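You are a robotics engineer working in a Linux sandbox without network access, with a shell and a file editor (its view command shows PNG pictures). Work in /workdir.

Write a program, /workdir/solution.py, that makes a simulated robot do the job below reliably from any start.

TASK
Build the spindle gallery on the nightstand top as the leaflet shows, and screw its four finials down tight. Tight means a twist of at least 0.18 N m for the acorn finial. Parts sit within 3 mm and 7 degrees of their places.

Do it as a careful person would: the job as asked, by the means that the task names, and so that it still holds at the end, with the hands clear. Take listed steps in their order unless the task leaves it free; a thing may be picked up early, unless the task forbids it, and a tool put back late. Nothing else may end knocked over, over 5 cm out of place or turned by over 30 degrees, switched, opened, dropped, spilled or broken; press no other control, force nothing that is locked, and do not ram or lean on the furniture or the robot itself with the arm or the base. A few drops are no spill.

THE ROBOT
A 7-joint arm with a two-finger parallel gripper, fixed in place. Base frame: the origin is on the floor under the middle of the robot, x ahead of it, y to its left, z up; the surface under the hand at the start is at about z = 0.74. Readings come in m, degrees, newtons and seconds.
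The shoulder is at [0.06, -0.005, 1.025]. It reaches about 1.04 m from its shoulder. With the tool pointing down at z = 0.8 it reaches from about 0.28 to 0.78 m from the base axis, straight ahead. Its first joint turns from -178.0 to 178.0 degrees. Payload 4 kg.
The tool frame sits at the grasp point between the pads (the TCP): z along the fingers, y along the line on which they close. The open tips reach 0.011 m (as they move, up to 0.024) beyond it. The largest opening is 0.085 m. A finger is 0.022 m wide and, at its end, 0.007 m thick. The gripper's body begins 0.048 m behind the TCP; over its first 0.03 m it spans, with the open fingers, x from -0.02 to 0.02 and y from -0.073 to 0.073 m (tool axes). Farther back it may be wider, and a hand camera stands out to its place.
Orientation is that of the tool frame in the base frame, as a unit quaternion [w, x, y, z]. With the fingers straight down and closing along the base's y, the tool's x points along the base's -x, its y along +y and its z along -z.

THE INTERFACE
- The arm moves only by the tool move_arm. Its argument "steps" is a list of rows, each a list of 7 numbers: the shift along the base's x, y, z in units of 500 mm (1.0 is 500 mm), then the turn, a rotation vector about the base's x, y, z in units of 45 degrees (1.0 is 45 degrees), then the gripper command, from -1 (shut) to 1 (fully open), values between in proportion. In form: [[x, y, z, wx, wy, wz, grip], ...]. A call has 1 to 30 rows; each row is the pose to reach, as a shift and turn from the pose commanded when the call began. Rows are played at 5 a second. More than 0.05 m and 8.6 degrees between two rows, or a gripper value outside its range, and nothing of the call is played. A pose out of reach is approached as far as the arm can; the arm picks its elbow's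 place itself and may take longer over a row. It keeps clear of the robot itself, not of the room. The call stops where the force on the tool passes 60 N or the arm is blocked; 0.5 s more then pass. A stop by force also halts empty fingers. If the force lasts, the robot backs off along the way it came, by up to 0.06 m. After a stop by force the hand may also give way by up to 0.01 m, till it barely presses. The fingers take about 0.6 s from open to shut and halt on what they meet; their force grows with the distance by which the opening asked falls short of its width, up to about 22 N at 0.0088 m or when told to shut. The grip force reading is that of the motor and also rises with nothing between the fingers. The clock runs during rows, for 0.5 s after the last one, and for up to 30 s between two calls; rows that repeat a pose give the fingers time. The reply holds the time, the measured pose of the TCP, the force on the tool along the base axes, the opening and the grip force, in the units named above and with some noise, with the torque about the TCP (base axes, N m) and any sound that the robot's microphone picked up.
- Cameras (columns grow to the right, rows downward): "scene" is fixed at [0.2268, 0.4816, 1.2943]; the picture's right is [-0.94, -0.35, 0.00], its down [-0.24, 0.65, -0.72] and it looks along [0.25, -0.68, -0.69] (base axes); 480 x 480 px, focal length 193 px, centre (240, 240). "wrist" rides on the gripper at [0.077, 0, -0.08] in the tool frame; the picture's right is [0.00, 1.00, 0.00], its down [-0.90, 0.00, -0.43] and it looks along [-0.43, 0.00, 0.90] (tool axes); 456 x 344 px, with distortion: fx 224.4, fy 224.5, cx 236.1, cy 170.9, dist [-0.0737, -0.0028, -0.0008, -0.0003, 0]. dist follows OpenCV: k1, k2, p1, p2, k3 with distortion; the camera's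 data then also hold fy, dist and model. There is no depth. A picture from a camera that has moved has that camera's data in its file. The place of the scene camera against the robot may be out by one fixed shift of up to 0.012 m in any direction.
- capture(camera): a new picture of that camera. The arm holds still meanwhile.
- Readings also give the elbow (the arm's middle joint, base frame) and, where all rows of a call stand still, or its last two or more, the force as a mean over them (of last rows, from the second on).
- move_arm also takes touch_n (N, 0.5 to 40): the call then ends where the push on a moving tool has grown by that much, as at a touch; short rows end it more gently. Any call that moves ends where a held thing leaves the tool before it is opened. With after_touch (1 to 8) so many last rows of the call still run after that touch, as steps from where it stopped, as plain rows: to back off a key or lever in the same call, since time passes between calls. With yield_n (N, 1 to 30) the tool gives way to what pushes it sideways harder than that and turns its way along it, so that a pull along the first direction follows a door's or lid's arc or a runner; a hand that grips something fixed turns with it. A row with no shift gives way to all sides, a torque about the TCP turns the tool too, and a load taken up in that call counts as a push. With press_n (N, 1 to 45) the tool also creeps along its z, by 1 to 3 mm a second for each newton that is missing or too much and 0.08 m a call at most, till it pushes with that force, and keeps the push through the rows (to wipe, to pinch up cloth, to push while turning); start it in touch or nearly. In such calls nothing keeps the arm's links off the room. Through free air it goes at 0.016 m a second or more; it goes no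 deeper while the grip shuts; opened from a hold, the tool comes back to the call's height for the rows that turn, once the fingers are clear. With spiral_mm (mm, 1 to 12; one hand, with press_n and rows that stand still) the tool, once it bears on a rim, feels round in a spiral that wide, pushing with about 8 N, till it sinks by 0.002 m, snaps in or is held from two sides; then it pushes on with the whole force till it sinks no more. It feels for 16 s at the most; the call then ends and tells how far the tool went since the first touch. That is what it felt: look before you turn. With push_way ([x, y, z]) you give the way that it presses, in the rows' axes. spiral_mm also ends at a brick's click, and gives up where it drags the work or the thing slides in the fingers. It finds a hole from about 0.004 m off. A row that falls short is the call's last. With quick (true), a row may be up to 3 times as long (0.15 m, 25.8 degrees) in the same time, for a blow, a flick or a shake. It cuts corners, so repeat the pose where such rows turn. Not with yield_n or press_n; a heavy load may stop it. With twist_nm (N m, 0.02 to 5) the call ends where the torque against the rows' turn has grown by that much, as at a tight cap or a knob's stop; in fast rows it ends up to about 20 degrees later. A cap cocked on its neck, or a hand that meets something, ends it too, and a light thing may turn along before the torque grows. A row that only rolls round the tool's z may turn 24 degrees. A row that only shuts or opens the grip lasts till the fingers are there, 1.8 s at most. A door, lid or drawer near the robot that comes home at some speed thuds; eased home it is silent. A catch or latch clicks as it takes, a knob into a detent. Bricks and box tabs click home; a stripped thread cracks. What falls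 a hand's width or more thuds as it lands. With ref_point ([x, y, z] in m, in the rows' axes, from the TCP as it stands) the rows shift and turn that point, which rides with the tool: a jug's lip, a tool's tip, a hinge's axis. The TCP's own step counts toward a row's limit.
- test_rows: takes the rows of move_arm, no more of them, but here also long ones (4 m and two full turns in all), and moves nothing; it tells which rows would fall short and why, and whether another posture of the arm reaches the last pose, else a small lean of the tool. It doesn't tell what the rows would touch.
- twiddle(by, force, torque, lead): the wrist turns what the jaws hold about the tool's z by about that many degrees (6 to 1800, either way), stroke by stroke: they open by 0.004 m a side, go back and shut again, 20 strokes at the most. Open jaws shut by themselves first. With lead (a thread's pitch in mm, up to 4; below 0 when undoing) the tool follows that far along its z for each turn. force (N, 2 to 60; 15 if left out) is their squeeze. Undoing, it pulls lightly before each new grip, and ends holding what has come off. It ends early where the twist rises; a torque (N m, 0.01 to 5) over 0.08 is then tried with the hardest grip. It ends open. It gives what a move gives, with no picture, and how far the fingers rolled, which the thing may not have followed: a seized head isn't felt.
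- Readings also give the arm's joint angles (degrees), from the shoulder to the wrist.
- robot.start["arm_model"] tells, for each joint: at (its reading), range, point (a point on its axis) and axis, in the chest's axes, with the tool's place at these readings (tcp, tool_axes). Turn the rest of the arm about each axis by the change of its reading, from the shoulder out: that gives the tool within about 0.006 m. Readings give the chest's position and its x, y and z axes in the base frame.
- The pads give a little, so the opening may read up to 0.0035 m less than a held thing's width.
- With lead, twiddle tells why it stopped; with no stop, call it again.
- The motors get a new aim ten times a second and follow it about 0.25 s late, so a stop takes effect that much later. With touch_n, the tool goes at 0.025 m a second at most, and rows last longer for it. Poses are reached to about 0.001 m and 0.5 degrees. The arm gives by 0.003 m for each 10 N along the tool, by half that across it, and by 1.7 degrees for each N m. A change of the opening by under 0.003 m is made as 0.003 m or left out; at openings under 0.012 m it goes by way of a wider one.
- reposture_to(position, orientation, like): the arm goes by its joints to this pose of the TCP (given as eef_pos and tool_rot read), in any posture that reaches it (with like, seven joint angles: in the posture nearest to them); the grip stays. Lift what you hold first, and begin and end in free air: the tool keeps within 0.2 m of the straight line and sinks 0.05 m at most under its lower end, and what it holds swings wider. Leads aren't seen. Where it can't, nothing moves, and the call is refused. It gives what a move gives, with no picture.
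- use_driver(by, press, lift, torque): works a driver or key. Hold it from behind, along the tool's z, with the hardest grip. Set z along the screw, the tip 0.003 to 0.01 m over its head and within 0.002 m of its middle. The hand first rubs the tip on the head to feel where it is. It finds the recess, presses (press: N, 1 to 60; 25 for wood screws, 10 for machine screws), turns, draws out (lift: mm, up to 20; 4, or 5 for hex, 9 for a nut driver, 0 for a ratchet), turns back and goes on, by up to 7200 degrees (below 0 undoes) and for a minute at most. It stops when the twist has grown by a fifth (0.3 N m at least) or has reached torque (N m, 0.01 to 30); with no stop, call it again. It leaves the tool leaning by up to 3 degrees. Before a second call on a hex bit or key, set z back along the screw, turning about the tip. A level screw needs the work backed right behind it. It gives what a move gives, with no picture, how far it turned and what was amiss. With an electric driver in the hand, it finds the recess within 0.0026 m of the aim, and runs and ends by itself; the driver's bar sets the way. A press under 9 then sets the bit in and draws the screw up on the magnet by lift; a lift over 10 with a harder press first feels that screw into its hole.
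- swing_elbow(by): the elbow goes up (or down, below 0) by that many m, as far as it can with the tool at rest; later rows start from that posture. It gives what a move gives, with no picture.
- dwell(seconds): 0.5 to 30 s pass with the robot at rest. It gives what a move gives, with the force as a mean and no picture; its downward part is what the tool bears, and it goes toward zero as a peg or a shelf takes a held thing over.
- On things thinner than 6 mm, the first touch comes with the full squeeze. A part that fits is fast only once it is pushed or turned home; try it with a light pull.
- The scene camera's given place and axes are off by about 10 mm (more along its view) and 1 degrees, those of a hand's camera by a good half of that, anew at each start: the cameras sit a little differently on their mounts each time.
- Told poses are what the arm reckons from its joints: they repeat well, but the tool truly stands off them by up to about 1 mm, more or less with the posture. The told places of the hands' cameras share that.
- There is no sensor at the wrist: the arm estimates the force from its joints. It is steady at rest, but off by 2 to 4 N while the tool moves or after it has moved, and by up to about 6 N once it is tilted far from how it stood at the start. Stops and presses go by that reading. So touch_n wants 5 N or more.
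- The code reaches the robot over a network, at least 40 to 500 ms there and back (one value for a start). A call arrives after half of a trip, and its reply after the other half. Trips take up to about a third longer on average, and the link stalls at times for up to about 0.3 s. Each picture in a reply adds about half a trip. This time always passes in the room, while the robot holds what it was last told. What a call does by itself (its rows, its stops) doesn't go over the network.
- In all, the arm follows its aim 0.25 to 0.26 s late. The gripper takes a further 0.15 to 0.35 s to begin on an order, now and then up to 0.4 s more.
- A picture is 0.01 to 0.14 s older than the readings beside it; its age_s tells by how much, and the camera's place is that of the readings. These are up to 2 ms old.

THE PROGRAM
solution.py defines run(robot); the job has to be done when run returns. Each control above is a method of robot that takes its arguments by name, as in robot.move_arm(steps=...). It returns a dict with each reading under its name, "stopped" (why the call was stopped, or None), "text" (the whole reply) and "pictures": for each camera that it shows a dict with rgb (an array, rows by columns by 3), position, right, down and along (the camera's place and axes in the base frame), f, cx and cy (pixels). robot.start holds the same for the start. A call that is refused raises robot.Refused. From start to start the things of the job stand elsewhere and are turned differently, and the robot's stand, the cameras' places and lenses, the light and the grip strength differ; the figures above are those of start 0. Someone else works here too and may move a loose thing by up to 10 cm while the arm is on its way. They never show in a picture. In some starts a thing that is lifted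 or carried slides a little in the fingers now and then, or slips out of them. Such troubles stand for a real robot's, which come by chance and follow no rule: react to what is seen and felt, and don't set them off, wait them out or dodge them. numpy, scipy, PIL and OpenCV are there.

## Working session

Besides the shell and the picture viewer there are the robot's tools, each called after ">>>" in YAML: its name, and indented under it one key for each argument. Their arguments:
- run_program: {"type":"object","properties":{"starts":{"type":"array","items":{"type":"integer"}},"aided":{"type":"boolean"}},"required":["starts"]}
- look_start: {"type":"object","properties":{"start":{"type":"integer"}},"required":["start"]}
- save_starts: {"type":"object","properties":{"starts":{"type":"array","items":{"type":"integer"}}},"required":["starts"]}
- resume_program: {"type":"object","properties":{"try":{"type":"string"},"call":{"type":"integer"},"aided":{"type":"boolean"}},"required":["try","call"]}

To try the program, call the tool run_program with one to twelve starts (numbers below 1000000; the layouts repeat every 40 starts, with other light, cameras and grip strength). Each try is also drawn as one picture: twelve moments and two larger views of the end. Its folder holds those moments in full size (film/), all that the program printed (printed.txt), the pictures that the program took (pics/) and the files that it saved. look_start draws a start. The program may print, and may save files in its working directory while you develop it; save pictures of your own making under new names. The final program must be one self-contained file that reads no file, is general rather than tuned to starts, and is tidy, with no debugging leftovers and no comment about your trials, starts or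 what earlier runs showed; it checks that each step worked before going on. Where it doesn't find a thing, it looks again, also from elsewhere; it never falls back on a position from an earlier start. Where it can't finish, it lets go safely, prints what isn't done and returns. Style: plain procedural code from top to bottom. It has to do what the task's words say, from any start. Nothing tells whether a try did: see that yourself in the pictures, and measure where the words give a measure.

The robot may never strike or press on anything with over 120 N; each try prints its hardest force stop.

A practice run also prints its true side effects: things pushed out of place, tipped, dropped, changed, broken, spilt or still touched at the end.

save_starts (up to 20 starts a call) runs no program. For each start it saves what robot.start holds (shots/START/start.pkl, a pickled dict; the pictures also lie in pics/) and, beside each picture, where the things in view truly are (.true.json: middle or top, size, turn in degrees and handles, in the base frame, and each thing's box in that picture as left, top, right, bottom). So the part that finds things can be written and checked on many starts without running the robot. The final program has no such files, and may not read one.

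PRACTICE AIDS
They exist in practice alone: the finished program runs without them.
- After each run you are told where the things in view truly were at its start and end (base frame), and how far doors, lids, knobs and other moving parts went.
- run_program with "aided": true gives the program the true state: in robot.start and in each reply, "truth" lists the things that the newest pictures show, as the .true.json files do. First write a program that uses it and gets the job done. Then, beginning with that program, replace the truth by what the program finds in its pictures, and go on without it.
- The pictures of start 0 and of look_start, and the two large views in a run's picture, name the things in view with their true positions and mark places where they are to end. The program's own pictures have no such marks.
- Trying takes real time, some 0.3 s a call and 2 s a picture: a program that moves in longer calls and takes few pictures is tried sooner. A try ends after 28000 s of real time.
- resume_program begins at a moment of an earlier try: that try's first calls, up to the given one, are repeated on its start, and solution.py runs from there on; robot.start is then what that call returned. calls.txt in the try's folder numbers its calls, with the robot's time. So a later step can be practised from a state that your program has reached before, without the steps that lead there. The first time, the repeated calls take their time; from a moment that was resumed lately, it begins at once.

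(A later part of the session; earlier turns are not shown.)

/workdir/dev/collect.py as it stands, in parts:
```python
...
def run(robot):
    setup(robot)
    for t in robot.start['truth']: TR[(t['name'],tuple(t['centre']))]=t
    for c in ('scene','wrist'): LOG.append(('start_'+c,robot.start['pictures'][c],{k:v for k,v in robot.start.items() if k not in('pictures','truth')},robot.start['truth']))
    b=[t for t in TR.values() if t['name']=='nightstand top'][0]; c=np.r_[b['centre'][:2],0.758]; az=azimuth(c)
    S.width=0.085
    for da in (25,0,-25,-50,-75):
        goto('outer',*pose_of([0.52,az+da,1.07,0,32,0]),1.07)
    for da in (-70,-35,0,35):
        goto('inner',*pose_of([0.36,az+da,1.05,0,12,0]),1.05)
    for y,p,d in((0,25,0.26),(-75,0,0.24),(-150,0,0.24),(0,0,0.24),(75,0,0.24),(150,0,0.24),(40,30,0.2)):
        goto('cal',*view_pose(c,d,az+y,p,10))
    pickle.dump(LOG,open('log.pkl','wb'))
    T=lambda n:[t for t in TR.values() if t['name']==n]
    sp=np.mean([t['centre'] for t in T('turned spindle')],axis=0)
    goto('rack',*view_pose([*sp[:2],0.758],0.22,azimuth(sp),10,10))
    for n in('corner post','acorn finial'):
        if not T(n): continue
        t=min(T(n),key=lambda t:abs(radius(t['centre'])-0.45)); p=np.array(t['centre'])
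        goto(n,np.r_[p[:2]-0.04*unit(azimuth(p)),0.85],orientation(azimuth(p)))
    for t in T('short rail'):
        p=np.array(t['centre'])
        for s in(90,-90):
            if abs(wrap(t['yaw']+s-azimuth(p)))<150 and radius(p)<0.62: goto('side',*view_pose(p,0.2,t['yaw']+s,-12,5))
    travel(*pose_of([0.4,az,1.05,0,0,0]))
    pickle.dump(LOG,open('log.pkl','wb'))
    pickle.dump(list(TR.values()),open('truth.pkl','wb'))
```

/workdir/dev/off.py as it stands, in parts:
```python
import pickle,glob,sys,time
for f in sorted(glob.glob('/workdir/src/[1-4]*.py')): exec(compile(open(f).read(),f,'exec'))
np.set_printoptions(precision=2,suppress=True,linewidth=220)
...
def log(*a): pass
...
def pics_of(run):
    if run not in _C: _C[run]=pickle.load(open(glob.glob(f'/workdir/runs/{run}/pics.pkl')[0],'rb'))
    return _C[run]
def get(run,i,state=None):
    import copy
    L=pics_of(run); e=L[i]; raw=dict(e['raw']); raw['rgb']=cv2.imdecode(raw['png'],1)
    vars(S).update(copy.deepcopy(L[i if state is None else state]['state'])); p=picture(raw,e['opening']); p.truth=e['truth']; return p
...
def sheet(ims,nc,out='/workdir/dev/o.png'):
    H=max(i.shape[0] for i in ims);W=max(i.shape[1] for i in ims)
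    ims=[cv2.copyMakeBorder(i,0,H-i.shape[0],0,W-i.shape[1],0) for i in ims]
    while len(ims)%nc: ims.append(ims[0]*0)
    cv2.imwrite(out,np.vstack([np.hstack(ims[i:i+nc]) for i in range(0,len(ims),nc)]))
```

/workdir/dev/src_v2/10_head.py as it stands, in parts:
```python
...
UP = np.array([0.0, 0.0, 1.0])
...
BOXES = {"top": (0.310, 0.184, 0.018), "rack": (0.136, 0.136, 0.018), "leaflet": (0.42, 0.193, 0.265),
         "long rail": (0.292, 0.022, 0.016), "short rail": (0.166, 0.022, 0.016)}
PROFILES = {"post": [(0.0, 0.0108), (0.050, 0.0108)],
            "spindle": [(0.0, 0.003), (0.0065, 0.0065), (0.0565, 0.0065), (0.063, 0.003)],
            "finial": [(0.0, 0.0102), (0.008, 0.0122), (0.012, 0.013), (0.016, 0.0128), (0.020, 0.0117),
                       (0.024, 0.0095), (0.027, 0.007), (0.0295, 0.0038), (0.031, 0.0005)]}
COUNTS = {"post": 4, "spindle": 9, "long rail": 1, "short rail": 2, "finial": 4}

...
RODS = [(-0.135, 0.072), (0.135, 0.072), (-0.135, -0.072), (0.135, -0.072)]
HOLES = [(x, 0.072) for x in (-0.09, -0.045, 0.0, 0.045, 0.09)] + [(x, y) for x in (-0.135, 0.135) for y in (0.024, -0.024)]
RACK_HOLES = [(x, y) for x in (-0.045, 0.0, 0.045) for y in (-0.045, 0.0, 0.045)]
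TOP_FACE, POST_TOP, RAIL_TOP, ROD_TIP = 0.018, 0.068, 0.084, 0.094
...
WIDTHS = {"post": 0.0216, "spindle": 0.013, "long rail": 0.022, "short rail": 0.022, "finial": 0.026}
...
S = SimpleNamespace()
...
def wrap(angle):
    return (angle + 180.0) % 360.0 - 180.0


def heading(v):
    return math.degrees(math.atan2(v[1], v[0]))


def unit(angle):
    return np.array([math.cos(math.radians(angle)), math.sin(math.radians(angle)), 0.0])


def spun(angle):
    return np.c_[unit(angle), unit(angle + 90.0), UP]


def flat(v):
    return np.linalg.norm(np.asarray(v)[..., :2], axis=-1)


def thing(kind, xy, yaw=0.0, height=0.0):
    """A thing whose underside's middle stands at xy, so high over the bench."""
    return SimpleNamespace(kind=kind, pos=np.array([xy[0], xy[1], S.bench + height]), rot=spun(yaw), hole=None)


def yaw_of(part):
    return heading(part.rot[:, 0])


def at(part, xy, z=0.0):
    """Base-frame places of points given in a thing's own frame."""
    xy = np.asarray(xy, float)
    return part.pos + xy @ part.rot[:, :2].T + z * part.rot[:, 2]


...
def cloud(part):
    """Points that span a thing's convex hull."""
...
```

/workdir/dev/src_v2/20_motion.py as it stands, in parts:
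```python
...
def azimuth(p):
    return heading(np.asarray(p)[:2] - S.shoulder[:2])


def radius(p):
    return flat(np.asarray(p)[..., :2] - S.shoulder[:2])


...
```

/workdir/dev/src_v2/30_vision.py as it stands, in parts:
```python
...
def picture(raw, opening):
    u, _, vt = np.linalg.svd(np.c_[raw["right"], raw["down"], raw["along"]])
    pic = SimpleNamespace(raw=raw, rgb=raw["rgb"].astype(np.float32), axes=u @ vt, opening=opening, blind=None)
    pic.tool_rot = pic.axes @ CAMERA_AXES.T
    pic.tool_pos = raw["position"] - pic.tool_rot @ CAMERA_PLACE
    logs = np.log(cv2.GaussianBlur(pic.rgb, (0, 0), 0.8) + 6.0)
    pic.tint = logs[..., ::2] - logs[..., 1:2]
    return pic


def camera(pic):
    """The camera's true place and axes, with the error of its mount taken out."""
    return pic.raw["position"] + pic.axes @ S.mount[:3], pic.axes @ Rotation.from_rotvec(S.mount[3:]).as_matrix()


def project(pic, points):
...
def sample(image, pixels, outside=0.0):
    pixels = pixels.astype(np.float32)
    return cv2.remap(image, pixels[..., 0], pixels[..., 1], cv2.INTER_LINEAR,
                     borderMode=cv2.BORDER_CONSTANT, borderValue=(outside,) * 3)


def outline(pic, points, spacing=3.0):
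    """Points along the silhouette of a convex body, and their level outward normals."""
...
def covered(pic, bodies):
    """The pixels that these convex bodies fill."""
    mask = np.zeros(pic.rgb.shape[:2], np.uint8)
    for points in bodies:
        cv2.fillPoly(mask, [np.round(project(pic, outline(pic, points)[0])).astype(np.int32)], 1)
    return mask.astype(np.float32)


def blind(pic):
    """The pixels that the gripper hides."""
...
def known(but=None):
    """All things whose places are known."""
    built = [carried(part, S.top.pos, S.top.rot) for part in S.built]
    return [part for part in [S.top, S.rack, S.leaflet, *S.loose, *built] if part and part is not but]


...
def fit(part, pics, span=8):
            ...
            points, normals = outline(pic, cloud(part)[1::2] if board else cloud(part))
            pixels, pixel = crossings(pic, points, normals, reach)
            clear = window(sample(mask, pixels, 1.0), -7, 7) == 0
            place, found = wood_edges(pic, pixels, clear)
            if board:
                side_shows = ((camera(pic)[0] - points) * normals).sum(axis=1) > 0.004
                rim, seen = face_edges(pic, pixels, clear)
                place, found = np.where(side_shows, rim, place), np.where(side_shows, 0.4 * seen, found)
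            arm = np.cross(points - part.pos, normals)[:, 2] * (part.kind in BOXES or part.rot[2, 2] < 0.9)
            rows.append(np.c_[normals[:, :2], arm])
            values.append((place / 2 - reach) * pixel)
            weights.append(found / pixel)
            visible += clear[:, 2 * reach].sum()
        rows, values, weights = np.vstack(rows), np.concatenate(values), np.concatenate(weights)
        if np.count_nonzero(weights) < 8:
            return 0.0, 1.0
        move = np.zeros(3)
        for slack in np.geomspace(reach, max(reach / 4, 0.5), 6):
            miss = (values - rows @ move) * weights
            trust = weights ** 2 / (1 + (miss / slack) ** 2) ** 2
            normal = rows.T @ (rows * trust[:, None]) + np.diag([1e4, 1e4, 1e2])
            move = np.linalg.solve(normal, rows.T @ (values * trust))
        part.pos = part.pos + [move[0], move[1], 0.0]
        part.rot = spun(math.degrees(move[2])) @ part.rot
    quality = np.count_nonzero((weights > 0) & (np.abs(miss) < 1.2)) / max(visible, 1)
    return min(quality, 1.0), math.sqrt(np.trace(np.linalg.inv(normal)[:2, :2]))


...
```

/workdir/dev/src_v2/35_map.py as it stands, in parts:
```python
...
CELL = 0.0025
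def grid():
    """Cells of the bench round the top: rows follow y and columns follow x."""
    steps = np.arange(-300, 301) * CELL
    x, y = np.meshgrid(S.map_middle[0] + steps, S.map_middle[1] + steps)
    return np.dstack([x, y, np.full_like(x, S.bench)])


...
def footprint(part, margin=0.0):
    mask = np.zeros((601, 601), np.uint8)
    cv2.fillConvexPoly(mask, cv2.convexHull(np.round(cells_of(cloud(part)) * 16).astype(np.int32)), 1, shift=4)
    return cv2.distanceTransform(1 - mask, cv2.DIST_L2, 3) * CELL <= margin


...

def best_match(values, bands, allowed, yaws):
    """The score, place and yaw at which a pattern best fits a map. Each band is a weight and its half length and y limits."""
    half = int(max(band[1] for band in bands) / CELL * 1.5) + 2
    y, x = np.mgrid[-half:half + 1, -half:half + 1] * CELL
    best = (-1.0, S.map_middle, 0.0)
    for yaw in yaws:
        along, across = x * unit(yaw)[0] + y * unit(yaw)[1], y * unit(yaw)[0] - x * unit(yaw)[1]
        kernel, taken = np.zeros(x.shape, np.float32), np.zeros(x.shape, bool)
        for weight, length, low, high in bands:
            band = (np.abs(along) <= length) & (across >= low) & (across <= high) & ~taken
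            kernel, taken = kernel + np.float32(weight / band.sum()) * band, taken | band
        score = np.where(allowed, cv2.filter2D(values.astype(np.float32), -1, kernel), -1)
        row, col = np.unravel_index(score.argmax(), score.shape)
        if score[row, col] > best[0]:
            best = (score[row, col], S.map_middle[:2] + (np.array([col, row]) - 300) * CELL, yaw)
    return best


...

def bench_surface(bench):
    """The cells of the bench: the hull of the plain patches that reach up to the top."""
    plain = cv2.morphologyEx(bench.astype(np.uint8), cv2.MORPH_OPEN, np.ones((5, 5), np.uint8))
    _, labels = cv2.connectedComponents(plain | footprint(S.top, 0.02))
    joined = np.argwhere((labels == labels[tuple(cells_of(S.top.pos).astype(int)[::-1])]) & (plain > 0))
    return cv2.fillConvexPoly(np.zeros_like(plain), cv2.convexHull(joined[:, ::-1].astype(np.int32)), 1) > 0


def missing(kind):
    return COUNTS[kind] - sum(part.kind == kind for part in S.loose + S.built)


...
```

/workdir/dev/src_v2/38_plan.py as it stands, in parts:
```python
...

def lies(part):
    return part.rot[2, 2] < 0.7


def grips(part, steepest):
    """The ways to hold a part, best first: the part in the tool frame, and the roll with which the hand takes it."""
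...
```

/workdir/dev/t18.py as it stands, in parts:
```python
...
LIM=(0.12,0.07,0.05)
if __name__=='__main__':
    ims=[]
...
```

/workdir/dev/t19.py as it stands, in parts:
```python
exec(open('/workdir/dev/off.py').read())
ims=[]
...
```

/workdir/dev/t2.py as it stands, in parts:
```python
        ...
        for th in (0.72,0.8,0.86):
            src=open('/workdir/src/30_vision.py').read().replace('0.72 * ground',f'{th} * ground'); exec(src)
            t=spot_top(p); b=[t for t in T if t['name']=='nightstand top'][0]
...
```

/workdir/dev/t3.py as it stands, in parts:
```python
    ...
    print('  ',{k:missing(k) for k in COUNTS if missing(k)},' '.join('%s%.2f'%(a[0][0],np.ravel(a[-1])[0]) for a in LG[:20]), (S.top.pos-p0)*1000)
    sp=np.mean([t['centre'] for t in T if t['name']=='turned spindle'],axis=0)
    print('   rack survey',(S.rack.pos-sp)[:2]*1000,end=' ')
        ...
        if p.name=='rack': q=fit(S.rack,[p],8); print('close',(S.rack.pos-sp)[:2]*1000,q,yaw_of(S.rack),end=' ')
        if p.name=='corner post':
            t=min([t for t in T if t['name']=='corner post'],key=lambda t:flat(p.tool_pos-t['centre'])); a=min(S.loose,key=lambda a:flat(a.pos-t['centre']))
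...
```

View /workdir/dev/o.png

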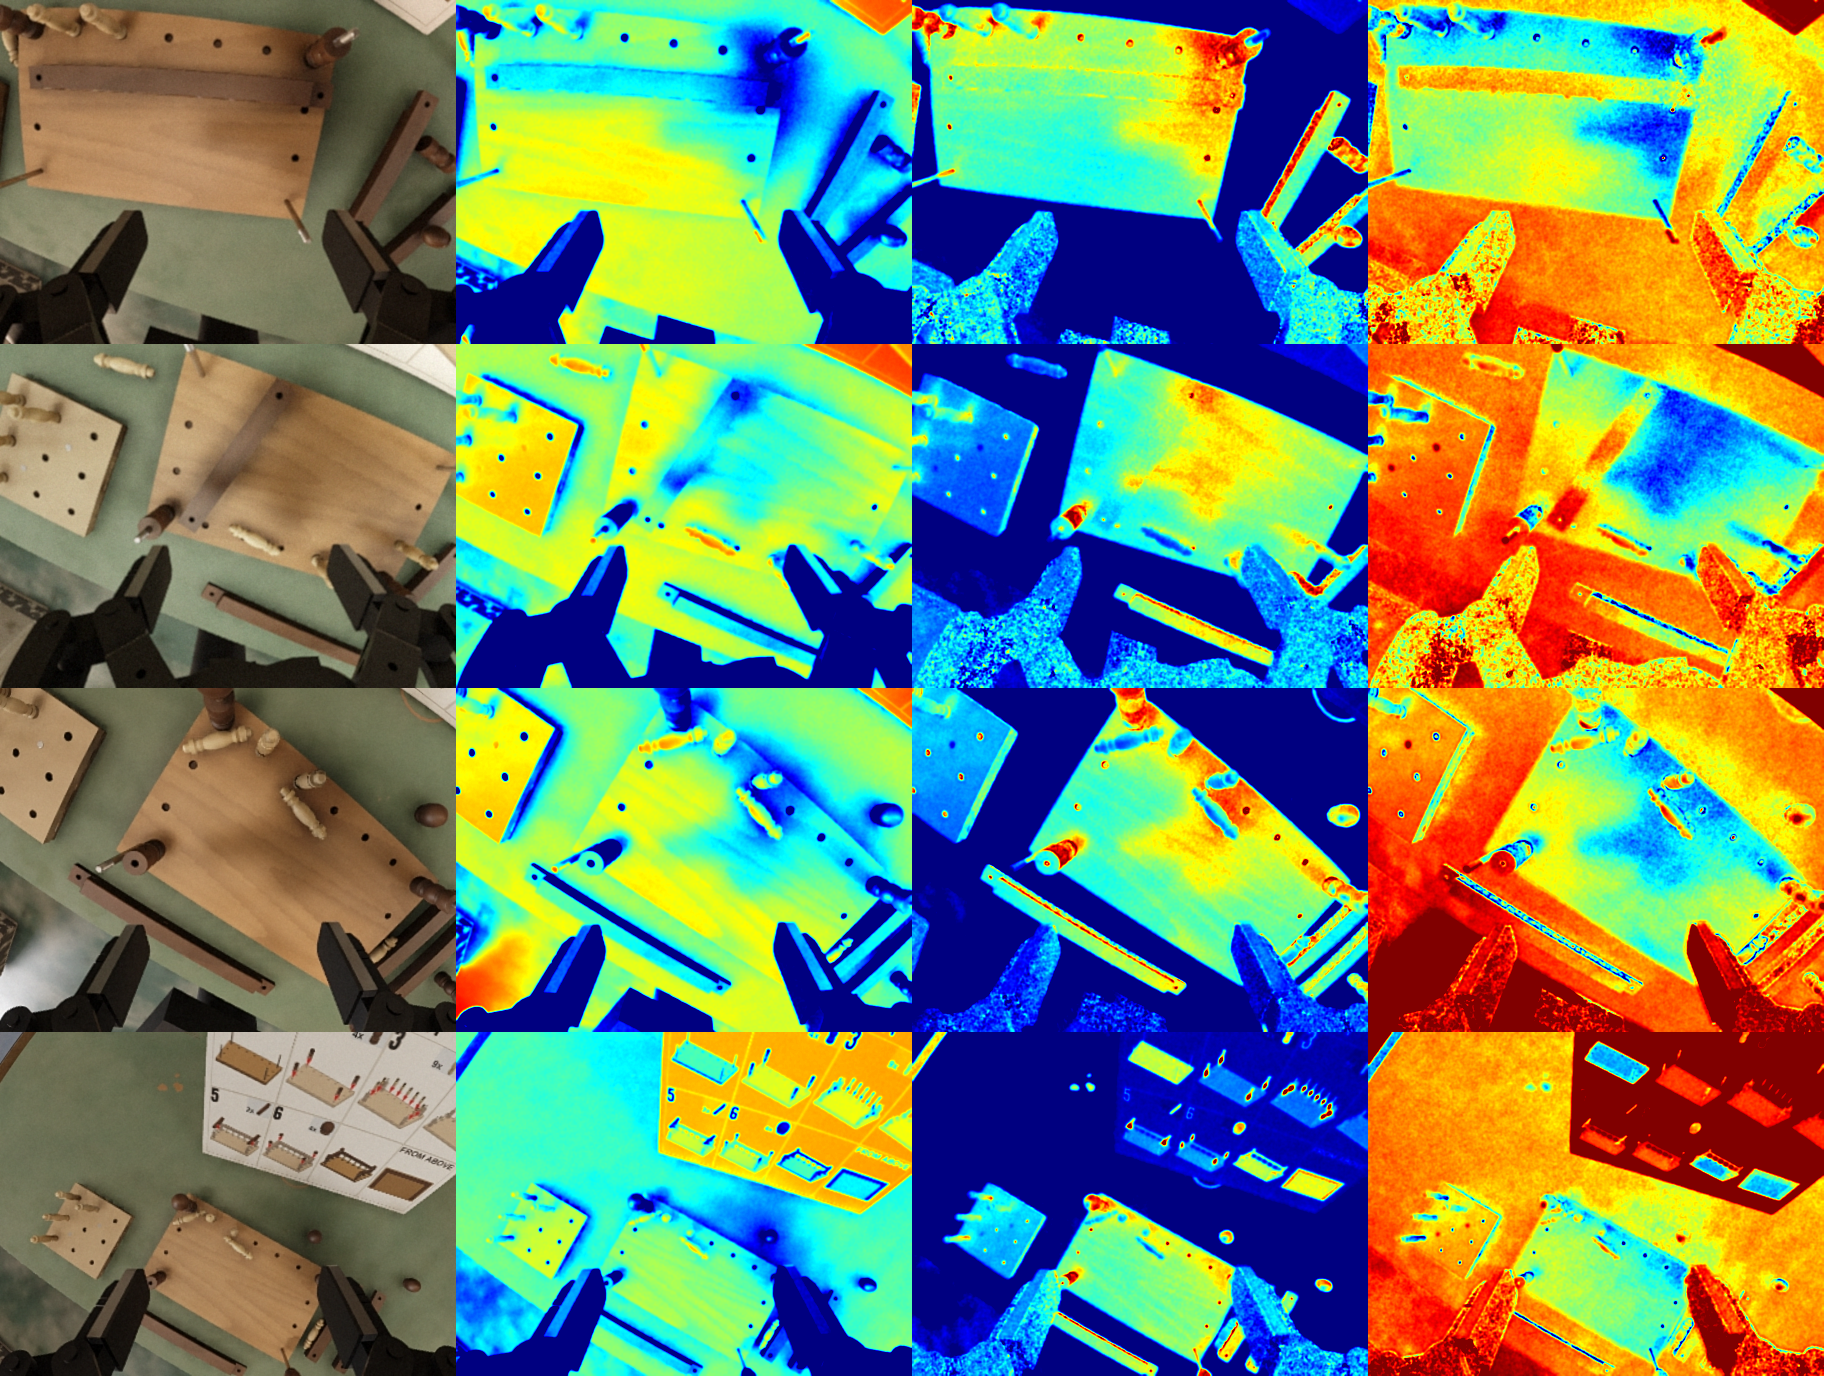

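```bash
cd /workdir; cp -r src dev/src_v2b; python3 - <<'E'
import re
def sub(f,a,b,n=1):
    s=open(f).read(); assert a in s,(f,a); open(f,'w').write(s.replace(a,b,n))
H='src/10_head.py'
sub(H,'''COUNTS = {''','''MIDDLES = {"post": 0.025, "spindle": 0.0315, "finial": 0.012}
COUNTS = {''')
sub(H,'''rot=spun(yaw), hole=None)


def yaw_of(part):
    return heading(part.rot[:, 0])
''','''rot=spun(yaw), hole=None, stray=False)


def lying(kind, xy, yaw=0.0, height=0.0):
    """A turned part on its side, with its middle over xy and its upper end toward yaw."""
    part = thing(kind, xy[:2] - MIDDLES[kind] * unit(yaw)[:2], yaw, height + WIDTHS[kind] / 2)
    part.rot, part.stray = np.c_[-UP, unit(yaw + 90.0), unit(yaw)], True
    return part


def lies(part):
    return part.rot[2, 2] < 0.7


def middle(part):
    return part.pos + MIDDLES.get(part.kind, 0.0) * part.rot[:, 2]


def yaw_of(part):
    return heading(part.rot[:, 1]) - 90.0


def move(part, shift, turn):
    """Shifts a thing along the bench, and turns it about the plumb line through its middle."""
    part.pos = middle(part) + spun(turn) @ (part.pos - middle(part)) + [shift[0], shift[1], 0.0]
    part.rot = spun(turn) @ part.rot
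''')
V='src/30_vision.py'
sub(V,"pic.tint = logs[..., ::2] - logs[..., 1:2]","pic.light, pic.tint = logs[..., 1], logs[..., ::2] - logs[..., 1:2]")
sub(V,'''arm = np.cross(points - part.pos, normals)[:, 2] * (part.kind in BOXES or part.rot[2, 2] < 0.9)''','''arm = np.cross(points - part.pos, normals)[:, 2] * (part.kind in BOXES)''')
sub(V,'''        move = np.zeros(3)
''','''        change = np.zeros(3)
''')
sub(V,"rows @ move)","rows @ change)")
sub(V,"            move = np.linalg.solve","            change = np.linalg.solve")
sub(V,'''        part.pos = part.pos + [move[0], move[1], 0.0]
        part.rot = spun(math.degrees(move[2])) @ part.rot
''','''        move(part, change, math.degrees(change[2]))
''')
sub('src/38_plan.py','''def lies(part):
    return part.rot[2, 2] < 0.7


''','')
M='src/35_map.py'
s=open(M).read()
a=s.index('def best_match'); b=s.index('def bench_surface')
s=s[:a]+'''def matches(values, bands, allowed, yaws):
    """The scores, places and yaws at which a pattern fits a map, best first. A band is a weight, a half length and y limits."""
    half = int(max(band[1] for band in bands) / CELL * 1.5) + 2
    y, x = np.mgrid[-half:half + 1, -half:half + 1] * CELL
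    best, best_yaw = np.full((601, 601), -1.0, np.float32), np.zeros((601, 601))
    for yaw in yaws:
        along, across = x * unit(yaw)[0] + y * unit(yaw)[1], y * unit(yaw)[0] - x * unit(yaw)[1]
        kernel, taken = np.zeros(x.shape, np.float32), np.zeros(x.shape, bool)
        for weight, length, low, high in bands:
            band = (np.abs(along) <= length) & (across >= low) & (across <= high) & ~taken
            kernel, taken = kernel + np.float32(weight / band.sum()) * band, taken | band
        score = cv2.filter2D(values.astype(np.float32), -1, kernel)
        better = allowed & (score > best)
        best[better], best_yaw[better] = score[better], yaw
    while True:
        row, col = np.unravel_index(best.argmax(), best.shape)
        yield best[row, col], S.map_middle[:2] + (np.array([col, row]) - 300) * CELL, best_yaw[row, col]
        cv2.circle(best, (int(col), int(row)), 8, -1.0, -1)


def oblong(length, width, margin=0.01):
    """The pattern of a filled oblong with nothing round it."""
    return [(1.0, length / 2, -width / 2, width / 2), (-0.6, length / 2 + margin, -width / 2 - margin, width / 2 + margin)]


def find_box(kind, wood, allowed, yaws):
    score, xy, yaw = next(matches(wood, oblong(*BOXES[kind][:2]), allowed, yaws))
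    return thing(kind, xy, yaw) if score > 0.55 else None


def find_leaflet(paper, bench):
    length, depth, _ = BOXES["leaflet"]
    bands = [(0.5, length / 2, 0.0, 0.025), (-0.5, length / 2 + 0.02, -0.015, 0.015)]
    allowed = (flat(grid() - S.top.pos) < 0.55) & S.surface
    score, xy, yaw = next(matches(paper * 1.0 - bench, bands, allowed, azimuth(S.top.pos) - 90 + np.arange(-70, 71, 2)))
    log("leaflet", score)
    return thing("leaflet", xy + depth / 2 * unit(yaw + 90)[:2], yaw) if score > 0.5 else None


'''+s[b:]
open(M,'w').write(s)
open('src/36_stray.py','w').write('''

# ---------------------------------------------------------------- parts that have strayed

def over(board, points):
    return (np.abs((points - board.pos) @ board.rot)[..., :2] < np.array(BOXES[board.kind][:2]) / 2).all(axis=-1)


def ground(points):
    """How high over the bench a thing comes to rest at these places."""
    return TOP_FACE * (over(S.top, points) | over(S.rack, points))


def likeness(pic, kind):
    """How much each pixel looks like a part of this kind rather than the bench or a board; NaN where a known thing shows.

    A spindle is paler than the boards; the other parts are darker, and greyer than a shadow.
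    """
    def pin(foot, size, height):
        return foot + np.array([size * unit(a) + z * UP for z in (0, height) for a in range(0, 360, 30)])

    red, blue = np.moveaxis(pic.tint - S.bench_tint.astype(np.float32), 2, 0)
    image = np.clip((red - 0.7 * np.maximum(blue, 0) - 0.04) / 0.14, 0, 1)
    shade = (pic.light - 2 * red) / 0.35 if kind == "spindle" else (2.5 * blue - pic.light) / 0.5
    bodies = [pin(hole, 0.004, 0.0) for hole in [*at(S.top, HOLES, TOP_FACE), *at(S.rack, RACK_HOLES, TOP_FACE)]]
    bodies += [pin(foot, 0.003, ROD_TIP - TOP_FACE) for foot in at(S.top, RODS, TOP_FACE)]
    bodies += [cloud(part) for part in known() if part.kind in COUNTS]
    unknown = np.maximum(blind(pic), cv2.dilate(covered(pic, bodies), np.ones((3, 3)))) > 0
    for board in (S.top, S.rack):
        face = cv2.erode(covered(pic, [cloud(board)[1::2]]), np.ones((5, 5))) > 0
        unknown |= ~face & (cv2.dilate(covered(pic, [cloud(board)]), np.ones((5, 5))) > 0)
        if (face & ~unknown).any():
            image[face] = np.clip(shade[face] - np.median(shade[face & ~unknown]), -1, 1)
    return np.where(unknown, np.float32(np.nan), image)


def match(part, views, span):
    """Shifts and turns a part to where likeness within its outline most exceeds that around it. Returns by how much."""
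    turns = range(-2, 3) if part.kind in BOXES or lies(part) else (0,)
    steps = np.array([(x, y, turn) for x in range(-2, 3) for y in range(-2, 3) for turn in turns])
    for size in (span / 2, span / 5, span / 12):
        shifts, angles = size * steps * [1, 1, 0], size * steps[:, 2] / (flat(cloud(part) - middle(part)).max() + 0.005)
        values = []
        for pic, image in views:
            rim, normals = outline(pic, cloud(part))
            points = np.vstack([rim + offset * normals for offset in (-0.004, -0.0015, 0.0015, 0.004)])
            pixels = project(pic, points + shifts[:, None] + angles[:, None, None] * np.cross(UP, points - middle(part)))
            if sample(blind(pic), pixels[len(steps) // 2][None], 1.0).mean() < 0.8:
                values.append(sample(image, pixels, np.nan).reshape(len(steps), 2, -1))
        if not values:
            return 0.0
        values = np.concatenate(values, axis=2)
        means = np.nansum(values - 0.3, axis=2) / (np.isfinite(values).sum(axis=2) + 0.1 * values.shape[2] + 10)
        best = (means[:, 0] - means[:, 1]).argmax()
        move(part, shifts[best], math.degrees(angles[best]))
    return means[best, 0] - means[best, 1]


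def postures(kind, xy, yaw):
    """The ways in which a part may rest at a place."""
    height = ground(np.r_[xy[:2], 0.0])
    turns = {"spindle": (0,), "post": (0, 60, 120), "finial": range(0, 360, 45)}.get(kind, ())
    return [thing(kind, xy, yaw, height)] + [lying(kind, xy, yaw + turn, height) for turn in turns]


def best_posture(kind, xy, yaw, views):
    """The score and the posture that best suit the pictures at a place."""
    return max(((match(part, views, 0.008), part) for part in postures(kind, xy, yaw)), key=lambda pair: pair[0])


def suspects(kind, pics):
    """Where a missing part may be, standing or lying, on the bench or on a board: scores and parts, best first."""
    views = [(pic, likeness(pic, kind)) for pic in pics]
    length = BOXES[kind][0] if kind in BOXES else PROFILES[kind][-1][0]
    allowed = S.surface & (radius(grid()) < 0.95) & ~footprint(S.leaflet, -0.0)
    found = []
    for size, height in [(length, WIDTHS[kind] / 2)] + [(WIDTHS[kind], 0.03)] * (kind in ("post", "spindle")):
        places = grid() + (ground(grid()) + height)[..., None] * UP
        values = np.array([sample(image, project(pic, places), np.nan) for pic, image in views])
        mean = np.nansum(values, axis=0) / (np.isfinite(values).sum(axis=0) + 1)
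        peaks = matches(mean, oblong(size, 0.8 * WIDTHS[kind]), allowed, np.arange(0, 180, 0.6 / size))
        found += [best_posture(kind, xy, yaw, views) for _, (score, xy, yaw) in zip(range(3 + missing(kind)), peaks) if score > 0.12]
    return sorted(found, key=lambda pair: -pair[0])
''')
E
cat > dev/t20.py <<'E'
exec(open('/workdir/dev/off.py').read())
NAME={'corner post':'post','turned spindle':'spindle','acorn finial':'finial','long rail':'long rail','short rail':'short rail'}
def truth_of(L):
    T={}
    for e in L:
        for t in e['truth'] or []:
            if t['name'] in NAME: T[(t['name'],tuple(np.round(t['centre'],3)))]=t
    return list(T.values())
def report(kind,found,T):
    for sc,q in found:
        c=cloud(q); c=(c.max(0)+c.min(0))/2
        t=min(T,key=lambda t:flat(np.array(t['centre'])-c)); d=np.array(t['centre'])-c
        print('  %-8s %.2f'%(kind,sc),'lying' if lies(q) else 'up   ',c*1000,'%.0f'%wrap(yaw_of(q)),'|',*((NAME[t['name']],d*1000,t['yaw'],t['tilt']) if flat(d)<0.03 else ()))
if __name__=='__main__':
  for s in (15,16,17):
    run=f'021_start{s}'; L=pics_of(run); n=len(L); i0=[i for i,e in enumerate(L) if e['opening']>0.08 and i>30][0]
    pics=[get(run,i,n-1) for i in range(i0,n)]; S.surface=L[-1]['surface']; T=truth_of(L[i0:])
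    S.loose=[q for q in S.loose if any(NAME[t['name']]==q.kind and flat(np.array(t['centre'])-q.pos)<0.006 for t in T)]
    print(run,len(pics),{k:missing(k) for k in COUNTS})
    for kind in COUNTS:
        if missing(kind):
            t=time.time(); f=suspects(kind,pics); report(kind,f[:5],T); print('  time %.1f'%(time.time()-t))
E
python3 dev/t20.py
```

```text
021_start15 19 {'post': 1, 'spindle': 3, 'long rail': 1, 'short rail': 1, 'finial': 4}
  post     0.72 lying [618.34 -13.34 752.1 ] 82 | post [-0.34 -0.66 -2.1 ] 172.0 90
  post     0.72 lying [618.18 -13.4  752.1 ] 82 | post [-0.18 -0.6  -2.1 ] 172.0 90
  post     0.46 lying [579.24 -69.9  752.1 ] 158 | spindle [ -19.24   15.9  -745.1 ] 60.0 90
  post     0.41 up    [ 424.24 -198.    766.3 ] 167 |
  post     0.40 up    [ 515.84 -266.77  766.3 ] 167 |
  time 2.9
  spindle  0.65 lying [557.41 466.66 747.8 ] 42 | spindle [-2.41 -0.66 -0.8 ] 132.0 90
  spindle  0.56 lying [553.38 462.7  747.8 ] 42 | spindle [ 1.62  3.3  -0.8 ] 132.0 90
  spindle  0.36 lying [624.51 -15.3  747.8 ] 83 | post [-6.51  1.3   2.2 ] 172.0 90
  spindle  0.35 lying [476.08 -25.17 747.8 ] 159 |
  spindle  0.30 lying [579.94 -64.   747.8 ] 155 | spindle [ -19.94   10.   -740.8 ] 60.0 90
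  time 2.2
  long rail 0.41 up    [574.01 278.3  767.3 ] 108 | long rail [-0.01 -4.3  -1.3 ] 108.0 0
  long rail 0.39 up    [569.01 294.43 767.3 ] 108 | long rail [  4.99 -20.43  -1.3 ] 108.0 0
  long rail 0.38 up    [579.24 262.7  767.3 ] 108 | long rail [-5.24 11.3  -1.3 ] 108.0 0
  long rail 0.36 up    [584.24 246.7  767.3 ] 108 | long rail [-10.24  27.3   -1.3 ] 108.0 0
  time 2.0
  short rail 0.59 up    [525.58 -50.5  749.3 ] 160 |
  short rail 0.41 up    [556.51 332.83 767.3 ] 108 |
  short rail 0.41 up    [558.68 326.03 767.3 ] 108 |
  short rail 0.36 up    [593.34 217.5  767.3 ] 107 |
  time 1.8
  finial   0.70 up    [ 516.51 -267.67  756.8 ] 135 |
  finial   0.66 up    [ 424.24 -197.67  756.8 ] 97 |
  finial   0.65 up    [ 576.51 -189.    756.8 ] 135 |
  finial   0.49 lying [620.17   1.74 754.3 ] 80 | post [ -2.17 -15.74  -4.3 ] 172.0 90
  finial   0.49 lying [616.32 -27.68 754.3 ] -98 | post [ 1.68 13.68 -4.3 ] 172.0 90
  time 6.2
021_start16 19 {'post': 1, 'spindle': 3, 'long rail': 0, 'short rail': 0, 'finial': 3}
  post     0.57 up    [391.59 352.09 783.2 ] 167 | post [-0.59 -0.09 -0.2 ] 94.0 0
  post     0.57 up    [391.59 352.09 783.2 ] 156 | post [-0.59 -0.09 -0.2 ] 94.0 0
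  post     0.46 lying [431.92  51.59 751.  ] -4 | spindle [ 2.08  0.41 -4.  ] 86.0 90
  post     0.38 up    [603.19 -76.01 765.2 ] 83 |
  post     0.29 lying [ 828.09 -315.41  751.  ] 59 |
  time 2.8
  spindle  1.04 lying [507.25 254.93 764.7 ] 82 | spindle [ 0.75 -0.93  0.3 ] -10.0 90
  spindle  0.97 lying [512.15 358.19 764.7 ] 140 | spindle [-0.15 -1.19  0.3 ] -131.0 90
  spindle  0.83 lying [506.35 248.13 764.7 ] 83 | spindle [1.65 5.87 0.3 ] -10.0 90
  spindle  0.79 lying [508.82 263.06 764.7 ] 81 | spindle [-0.82 -9.06  0.3 ] -10.0 90
  spindle  0.63 lying [436.09  54.93 746.7 ] 175 | spindle [-2.09 -2.93  0.3 ] 86.0 90
  time 2.3
  finial   0.70 up    [603.82 -76.24 755.7 ] 97 |
  finial   0.42 lying [458.09  46.69 753.2 ] 139 | short rail [ 14.91 -15.69  -5.2 ] -4.0 0
  finial   0.42 up    [391.69 351.53 773.7 ] 19 | post [-0.69  0.47  9.3 ] 94.0 0
  finial   0.38 lying [413.39  46.32 753.2 ] -97 | spindle [20.61  5.68 -6.2 ] 86.0 90
  finial   0.25 lying [ 829.82 -309.63  753.2 ] -131 |
  time 5.2
021_start17 19 {'post': 1, 'spindle': 3, 'long rail': 0, 'short rail': 1, 'finial': 4}
  post     0.72 up    [506.9  444.98 765.59] 83 | post [-0.9   1.02 -0.59] 21.0 0
  post     0.72 up    [506.63 444.98 765.59] 180 | post [-0.63  1.02 -0.59] 21.0 0
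  post     0.43 up    [411.9  261.31 765.59] 167 |
  post     0.40 up    [595.23 268.98 765.59] 28 |
  post     0.39 up    [631.8  303.05 765.59] 167 |
  time 2.7
  spindle  0.68 lying [162.4  701.31 747.09] 145 | spindle [-0.4   0.69 -0.09] -124.0 90
  spindle  0.66 lying [232.16 487.45 765.09] 132 | spindle [ 1.84  3.55 -0.09] 43.0 90
  spindle  0.60 lying [236.2  483.18 765.09] 131 | spindle [-2.2   7.82 -0.09] 43.0 90
  spindle  0.58 lying [158.76 703.55 747.09] 146 | spindle [ 3.24 -1.55 -0.09] -124.0 90
  spindle  0.53 lying [168.2  697.51 747.09] 146 | spindle [-6.2   4.49 -0.09] -124.0 90
  time 2.2
  short rail 0.39 up    [237.73 577.48 766.59] 37 |
  short rail 0.39 up    [238.7  577.88 766.59] 36 |
  short rail 0.34 up    [224.76 567.91 766.59] 37 |
  short rail 0.31 up    [260.2  593.71 766.59] 37 |
  time 1.7
  finial   0.69 up    [632.16 303.15 756.09] 135 |
  finial   0.68 up    [595.3  269.71 756.09] 135 |
  finial   0.66 up    [411.9  261.58 756.09] 135 |
  finial   0.62 lying [535.29 407.31 753.59] -93 | post [27.71 10.69 11.41] -121.0 0
  finial   0.56 up    [507.13 445.65 756.09] 174 | post [-1.13  0.35  8.91] 21.0 0
  time 5.7
```

```bash
cd /workdir; cat > dev/t21.py <<'E'
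exec(open('/workdir/dev/t20.py').read().split("if __name__")[0])
run='021_start15'; L=pics_of(run); n=len(L); i0=n-19
pics=[get(run,i,n-1) for i in range(i0,n)]; S.surface=L[-1]['surface']; T=truth_of(L[i0:])
views=[(p,likeness(p,'spindle')) for p in pics]
for v in (views,views[:10],views[-3:]):
    report('spindle',[best_posture('spindle',np.array([0.403,0.543]),-5,v)],T)
def col(f):
    im=cv2.applyColorMap(((np.nan_to_num(f)+1)*127).astype('u1'),cv2.COLORMAP_JET); im[np.isnan(f)]=90; return im
places = grid() + (ground(grid()) + 0.0065)[..., None] * UP
values = np.array([sample(image, project(pic, places), np.nan) for pic, image in views])
mean = np.nansum(values, axis=0) / (np.isfinite(values).sum(axis=0) + 1)
ims=[col(views[i][1]) for i in (1,10,16,17,18)]+[cv2.resize(col(mean)[270:442,200:428],None,fx=2,fy=2)]
sheet(ims,3)
E
python3 dev/t21.py
```

```text
  spindle  0.39 lying [401.4 544.6 765.8] -4 | spindle [ 1.6 -1.6 -0.8] 85.0 90
  spindle  0.34 lying [403.  545.4 765.8] -1 | spindle [ 0.  -2.4 -0.8] 85.0 90
  spindle  0.52 lying [402.07 543.93 765.8 ] -3 | spindle [ 0.93 -0.93 -0.8 ] 85.0 90
```

View /workdir/dev/o.png

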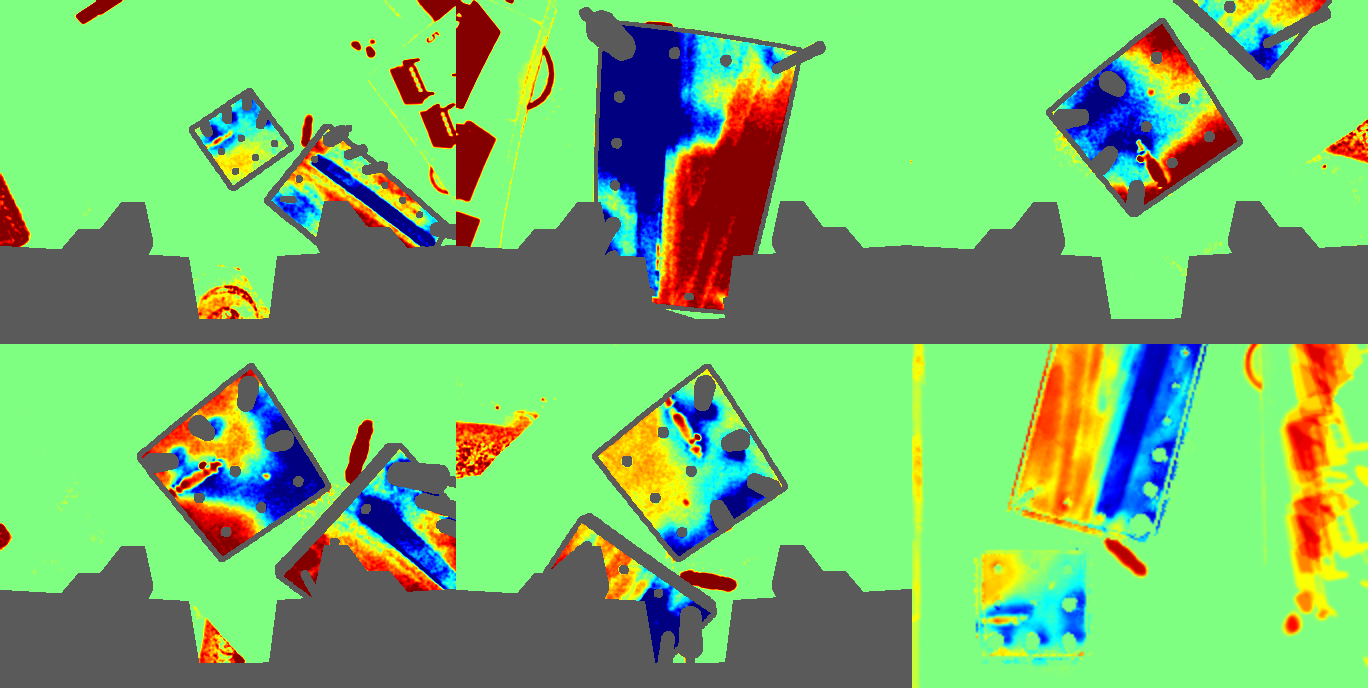

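```bash
cd /workdir; cat > dev/sub.py <<'E'
def sub(f,a,b,n=1):
    f='/workdir/src/'+{'H':'10_head','A':'20_motion','V':'30_vision','M':'35_map','Y':'36_stray','P':'38_plan','T':'40_steps'}[f]+'.py'
    s=open(f).read(); assert a in s,(f,a); open(f,'w').write(s.replace(a,b,n))
E
python3 - <<'E'
exec(open('/workdir/dev/sub.py').read())
sub('Y','''        if (face & ~unknown).any():
            image[face] = np.clip(shade[face] - np.median(shade[face & ~unknown]), -1, 1)
''','''        if face.any():
            blur = WIDTHS[kind] * pic.raw["f"] / max(np.linalg.norm(camera(pic)[0] - board.pos), 0.12)
            bare = (face & ~unknown) + np.float32(1e-6)
            around = cv2.GaussianBlur(shade * bare, (0, 0), blur) / cv2.GaussianBlur(bare, (0, 0), blur)
            image[face] = np.clip(shade - around + 0.25, -0.5, 1.0)[face]
''')
sub('Y','''            if sample(blind(pic), pixels[len(steps) // 2][None], 1.0).mean() < 0.8:
                values.append(sample(image, pixels, np.nan).reshape(len(steps), 2, -1))
        if not values:
            return 0.0
        values = np.concatenate(values, axis=2)
        means = np.nansum(values - 0.3, axis=2) / (np.isfinite(values).sum(axis=2) + 0.1 * values.shape[2] + 10)
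''','''            values = sample(image, pixels, np.nan).reshape(len(steps), 2, -1)
            weights = np.tile(1 + ends * (normals @ unit(yaw_of(part))) ** 2, 2)
            sums += np.nan_to_num(values - 0.3) @ weights
            counts += np.isfinite(values) @ weights + 0.1 * weights.sum() * (sample(blind(pic), pixels[:1], 1.0) == 0).mean()
        means = sums / (counts + 10)
''')
sub('Y','''        values = []
''','''        sums, counts = np.zeros((2, len(steps), 2))
''')
sub('Y','''    steps = np.array([(x''','''    arm = flat(cloud(part) - middle(part)).max()
    ends = max(arm / WIDTHS[part.kind] - 0.7, 0.0)
    steps = np.array([(x''')
sub('Y','''(flat(cloud(part) - middle(part)).max() + 0.005)''','''(arm + 0.005)''')
sub('Y','''(span / 2, span / 5, span / 12)''','''(span / 2, span / 4, span / 10)''')
E
python3 dev/t21.py; python3 dev/t20.py | grep -v finial
```

```text
  spindle  0.43 lying [401.8 545.8 765.8] -8 | spindle [ 1.2 -2.8 -0.8] 85.0 90
  spindle  0.38 lying [403.  546.2 765.8] -2 | spindle [ 0.  -3.2 -0.8] 85.0 90
  spindle  0.54 lying [402.2 545.  765.8] -7 | spindle [ 0.8 -2.  -0.8] 85.0 90
  post     0.73 lying [618.34 -13.34 752.1 ] 82 | post [-0.34 -0.66 -2.1 ] 172.0 90
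  post     0.72 lying [618.04 -13.14 752.1 ] 82 | post [-0.04 -0.86 -2.1 ] 172.0 90
  post     0.43 lying [579.64 -70.04 752.1 ] 160 | spindle [ -19.64   16.04 -745.1 ] 60.0 90
  post     0.42 lying [537.84 389.16 770.1 ] 110 |
  post     0.41 up    [ 424.64 -198.14  766.3 ] 167 |
  time 3.1
  spindle  0.65 lying [557.14 466.66 747.8 ] 40 | spindle [-2.14 -0.66 -0.8 ] 132.0 90
  spindle  0.35 lying [624.64 -15.04 747.8 ] 83 | post [-6.64  1.04  2.2 ] 172.0 90
  spindle  0.34 lying [476.34 -24.64 747.8 ] 163 |
  spindle  0.31 lying [605.44  13.46 747.8 ] -21 | short rail [-21.44  20.54   0.2 ] 0.0 0
  spindle  0.31 lying [579.14 -63.34 747.8 ] 154 | spindle [ -19.14    9.34 -740.8 ] 60.0 90
  time 2.6
  long rail 0.50 up    [575.04 274.96 767.3 ] 108 | long rail [-1.04 -0.96 -1.3 ] 108.0 0
  long rail 0.45 up    [572.34 283.36 767.3 ] 108 | long rail [ 1.66 -9.36 -1.3 ] 108.0 0
  long rail 0.42 up    [578.84 263.76 767.3 ] 108 | long rail [-4.84 10.24 -1.3 ] 108.0 0
  long rail 0.35 up    [588.34 234.16 767.3 ] 108 |
  time 2.4
  short rail 0.47 up    [557.04 330.96 767.3 ] 108 |
  short rail 0.47 up    [558.04 327.76 767.3 ] 108 |
  short rail 0.40 up    [569.14 294.56 767.3 ] 108 | long rail [  4.86 -20.56  -1.3 ] 108.0 0
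  short rail 0.40 up    [575.04 275.26 767.3 ] 108 | long rail [-1.04 -1.26 -1.3 ] 108.0 0
  time 2.3
  time 7.5
  post     0.75 up    [391.45 352.59 783.2 ] 111 | post [-0.45 -0.59 -0.2 ] 94.0 0
  post     0.44 lying [432.45  51.59 751.  ] -2 | spindle [ 1.55  0.41 -4.  ] 86.0 90
  post     0.38 up    [603.05 -76.41 765.2 ] 83 |
  post     0.38 up    [602.75 -76.61 765.2 ] 96 |
  post     0.28 lying [ 827.95 -315.41  751.  ] 59 |
  time 3.9
  spindle  0.93 lying [507.25 254.79 764.7 ] 81 | spindle [ 0.75 -0.79  0.3 ] -10.0 90
  spindle  0.89 lying [511.95 358.39 764.7 ] 142 | spindle [ 0.05 -1.39  0.3 ] -131.0 90
  spindle  0.89 lying [512.25 358.09 764.7 ] 141 | spindle [-0.25 -1.09  0.3 ] -131.0 90
  spindle  0.64 lying [435.55  54.79 746.7 ] 175 | spindle [-1.55 -2.79  0.3 ] 86.0 90
  spindle  0.63 lying [505.55 242.39 764.7 ] 81 | spindle [ 2.45 11.61  0.3 ] -10.0 90
  time 2.9
  time 6.6
  post     0.73 up    [507.03 444.85 765.59] 83 | post [-1.03  1.15 -0.59] 21.0 0
  post     0.73 up    [507.03 444.85 765.59] 180 | post [-1.03  1.15 -0.59] 21.0 0
  post     0.44 up    [412.03 261.45 765.59] 167 |
  post     0.41 up    [595.23 268.85 765.59] 28 |
  post     0.39 up    [631.93 303.45 765.59] 167 |
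  time 3.4
  spindle  0.69 lying [232.03 487.85 765.09] 133 | spindle [ 1.97  3.15 -0.09] 43.0 90
  spindle  0.68 lying [162.13 701.45 747.09] 146 | spindle [-0.13  0.55 -0.09] -124.0 90
  spindle  0.67 lying [233.43 486.75 765.09] 133 | spindle [ 0.57  4.25 -0.09] 43.0 90
  spindle  0.50 lying [225.83 494.05 765.09] 135 | spindle [ 8.17 -3.05 -0.09] 43.0 90
  spindle  0.45 up    [394.53 427.65 790.09] 46 | spindle [ 1.47  0.35 -7.09] -80.0 0
  time 2.8
  short rail 0.54 up    [237.53 577.65 766.59] 36 |
  short rail 0.44 up    [242.63 580.85 766.59] 36 |
  short rail 0.33 up    [224.13 567.85 766.59] 36 |
  short rail 0.32 up    [261.63 595.05 766.59] 36 |
  time 2.2
  time 6.7
```

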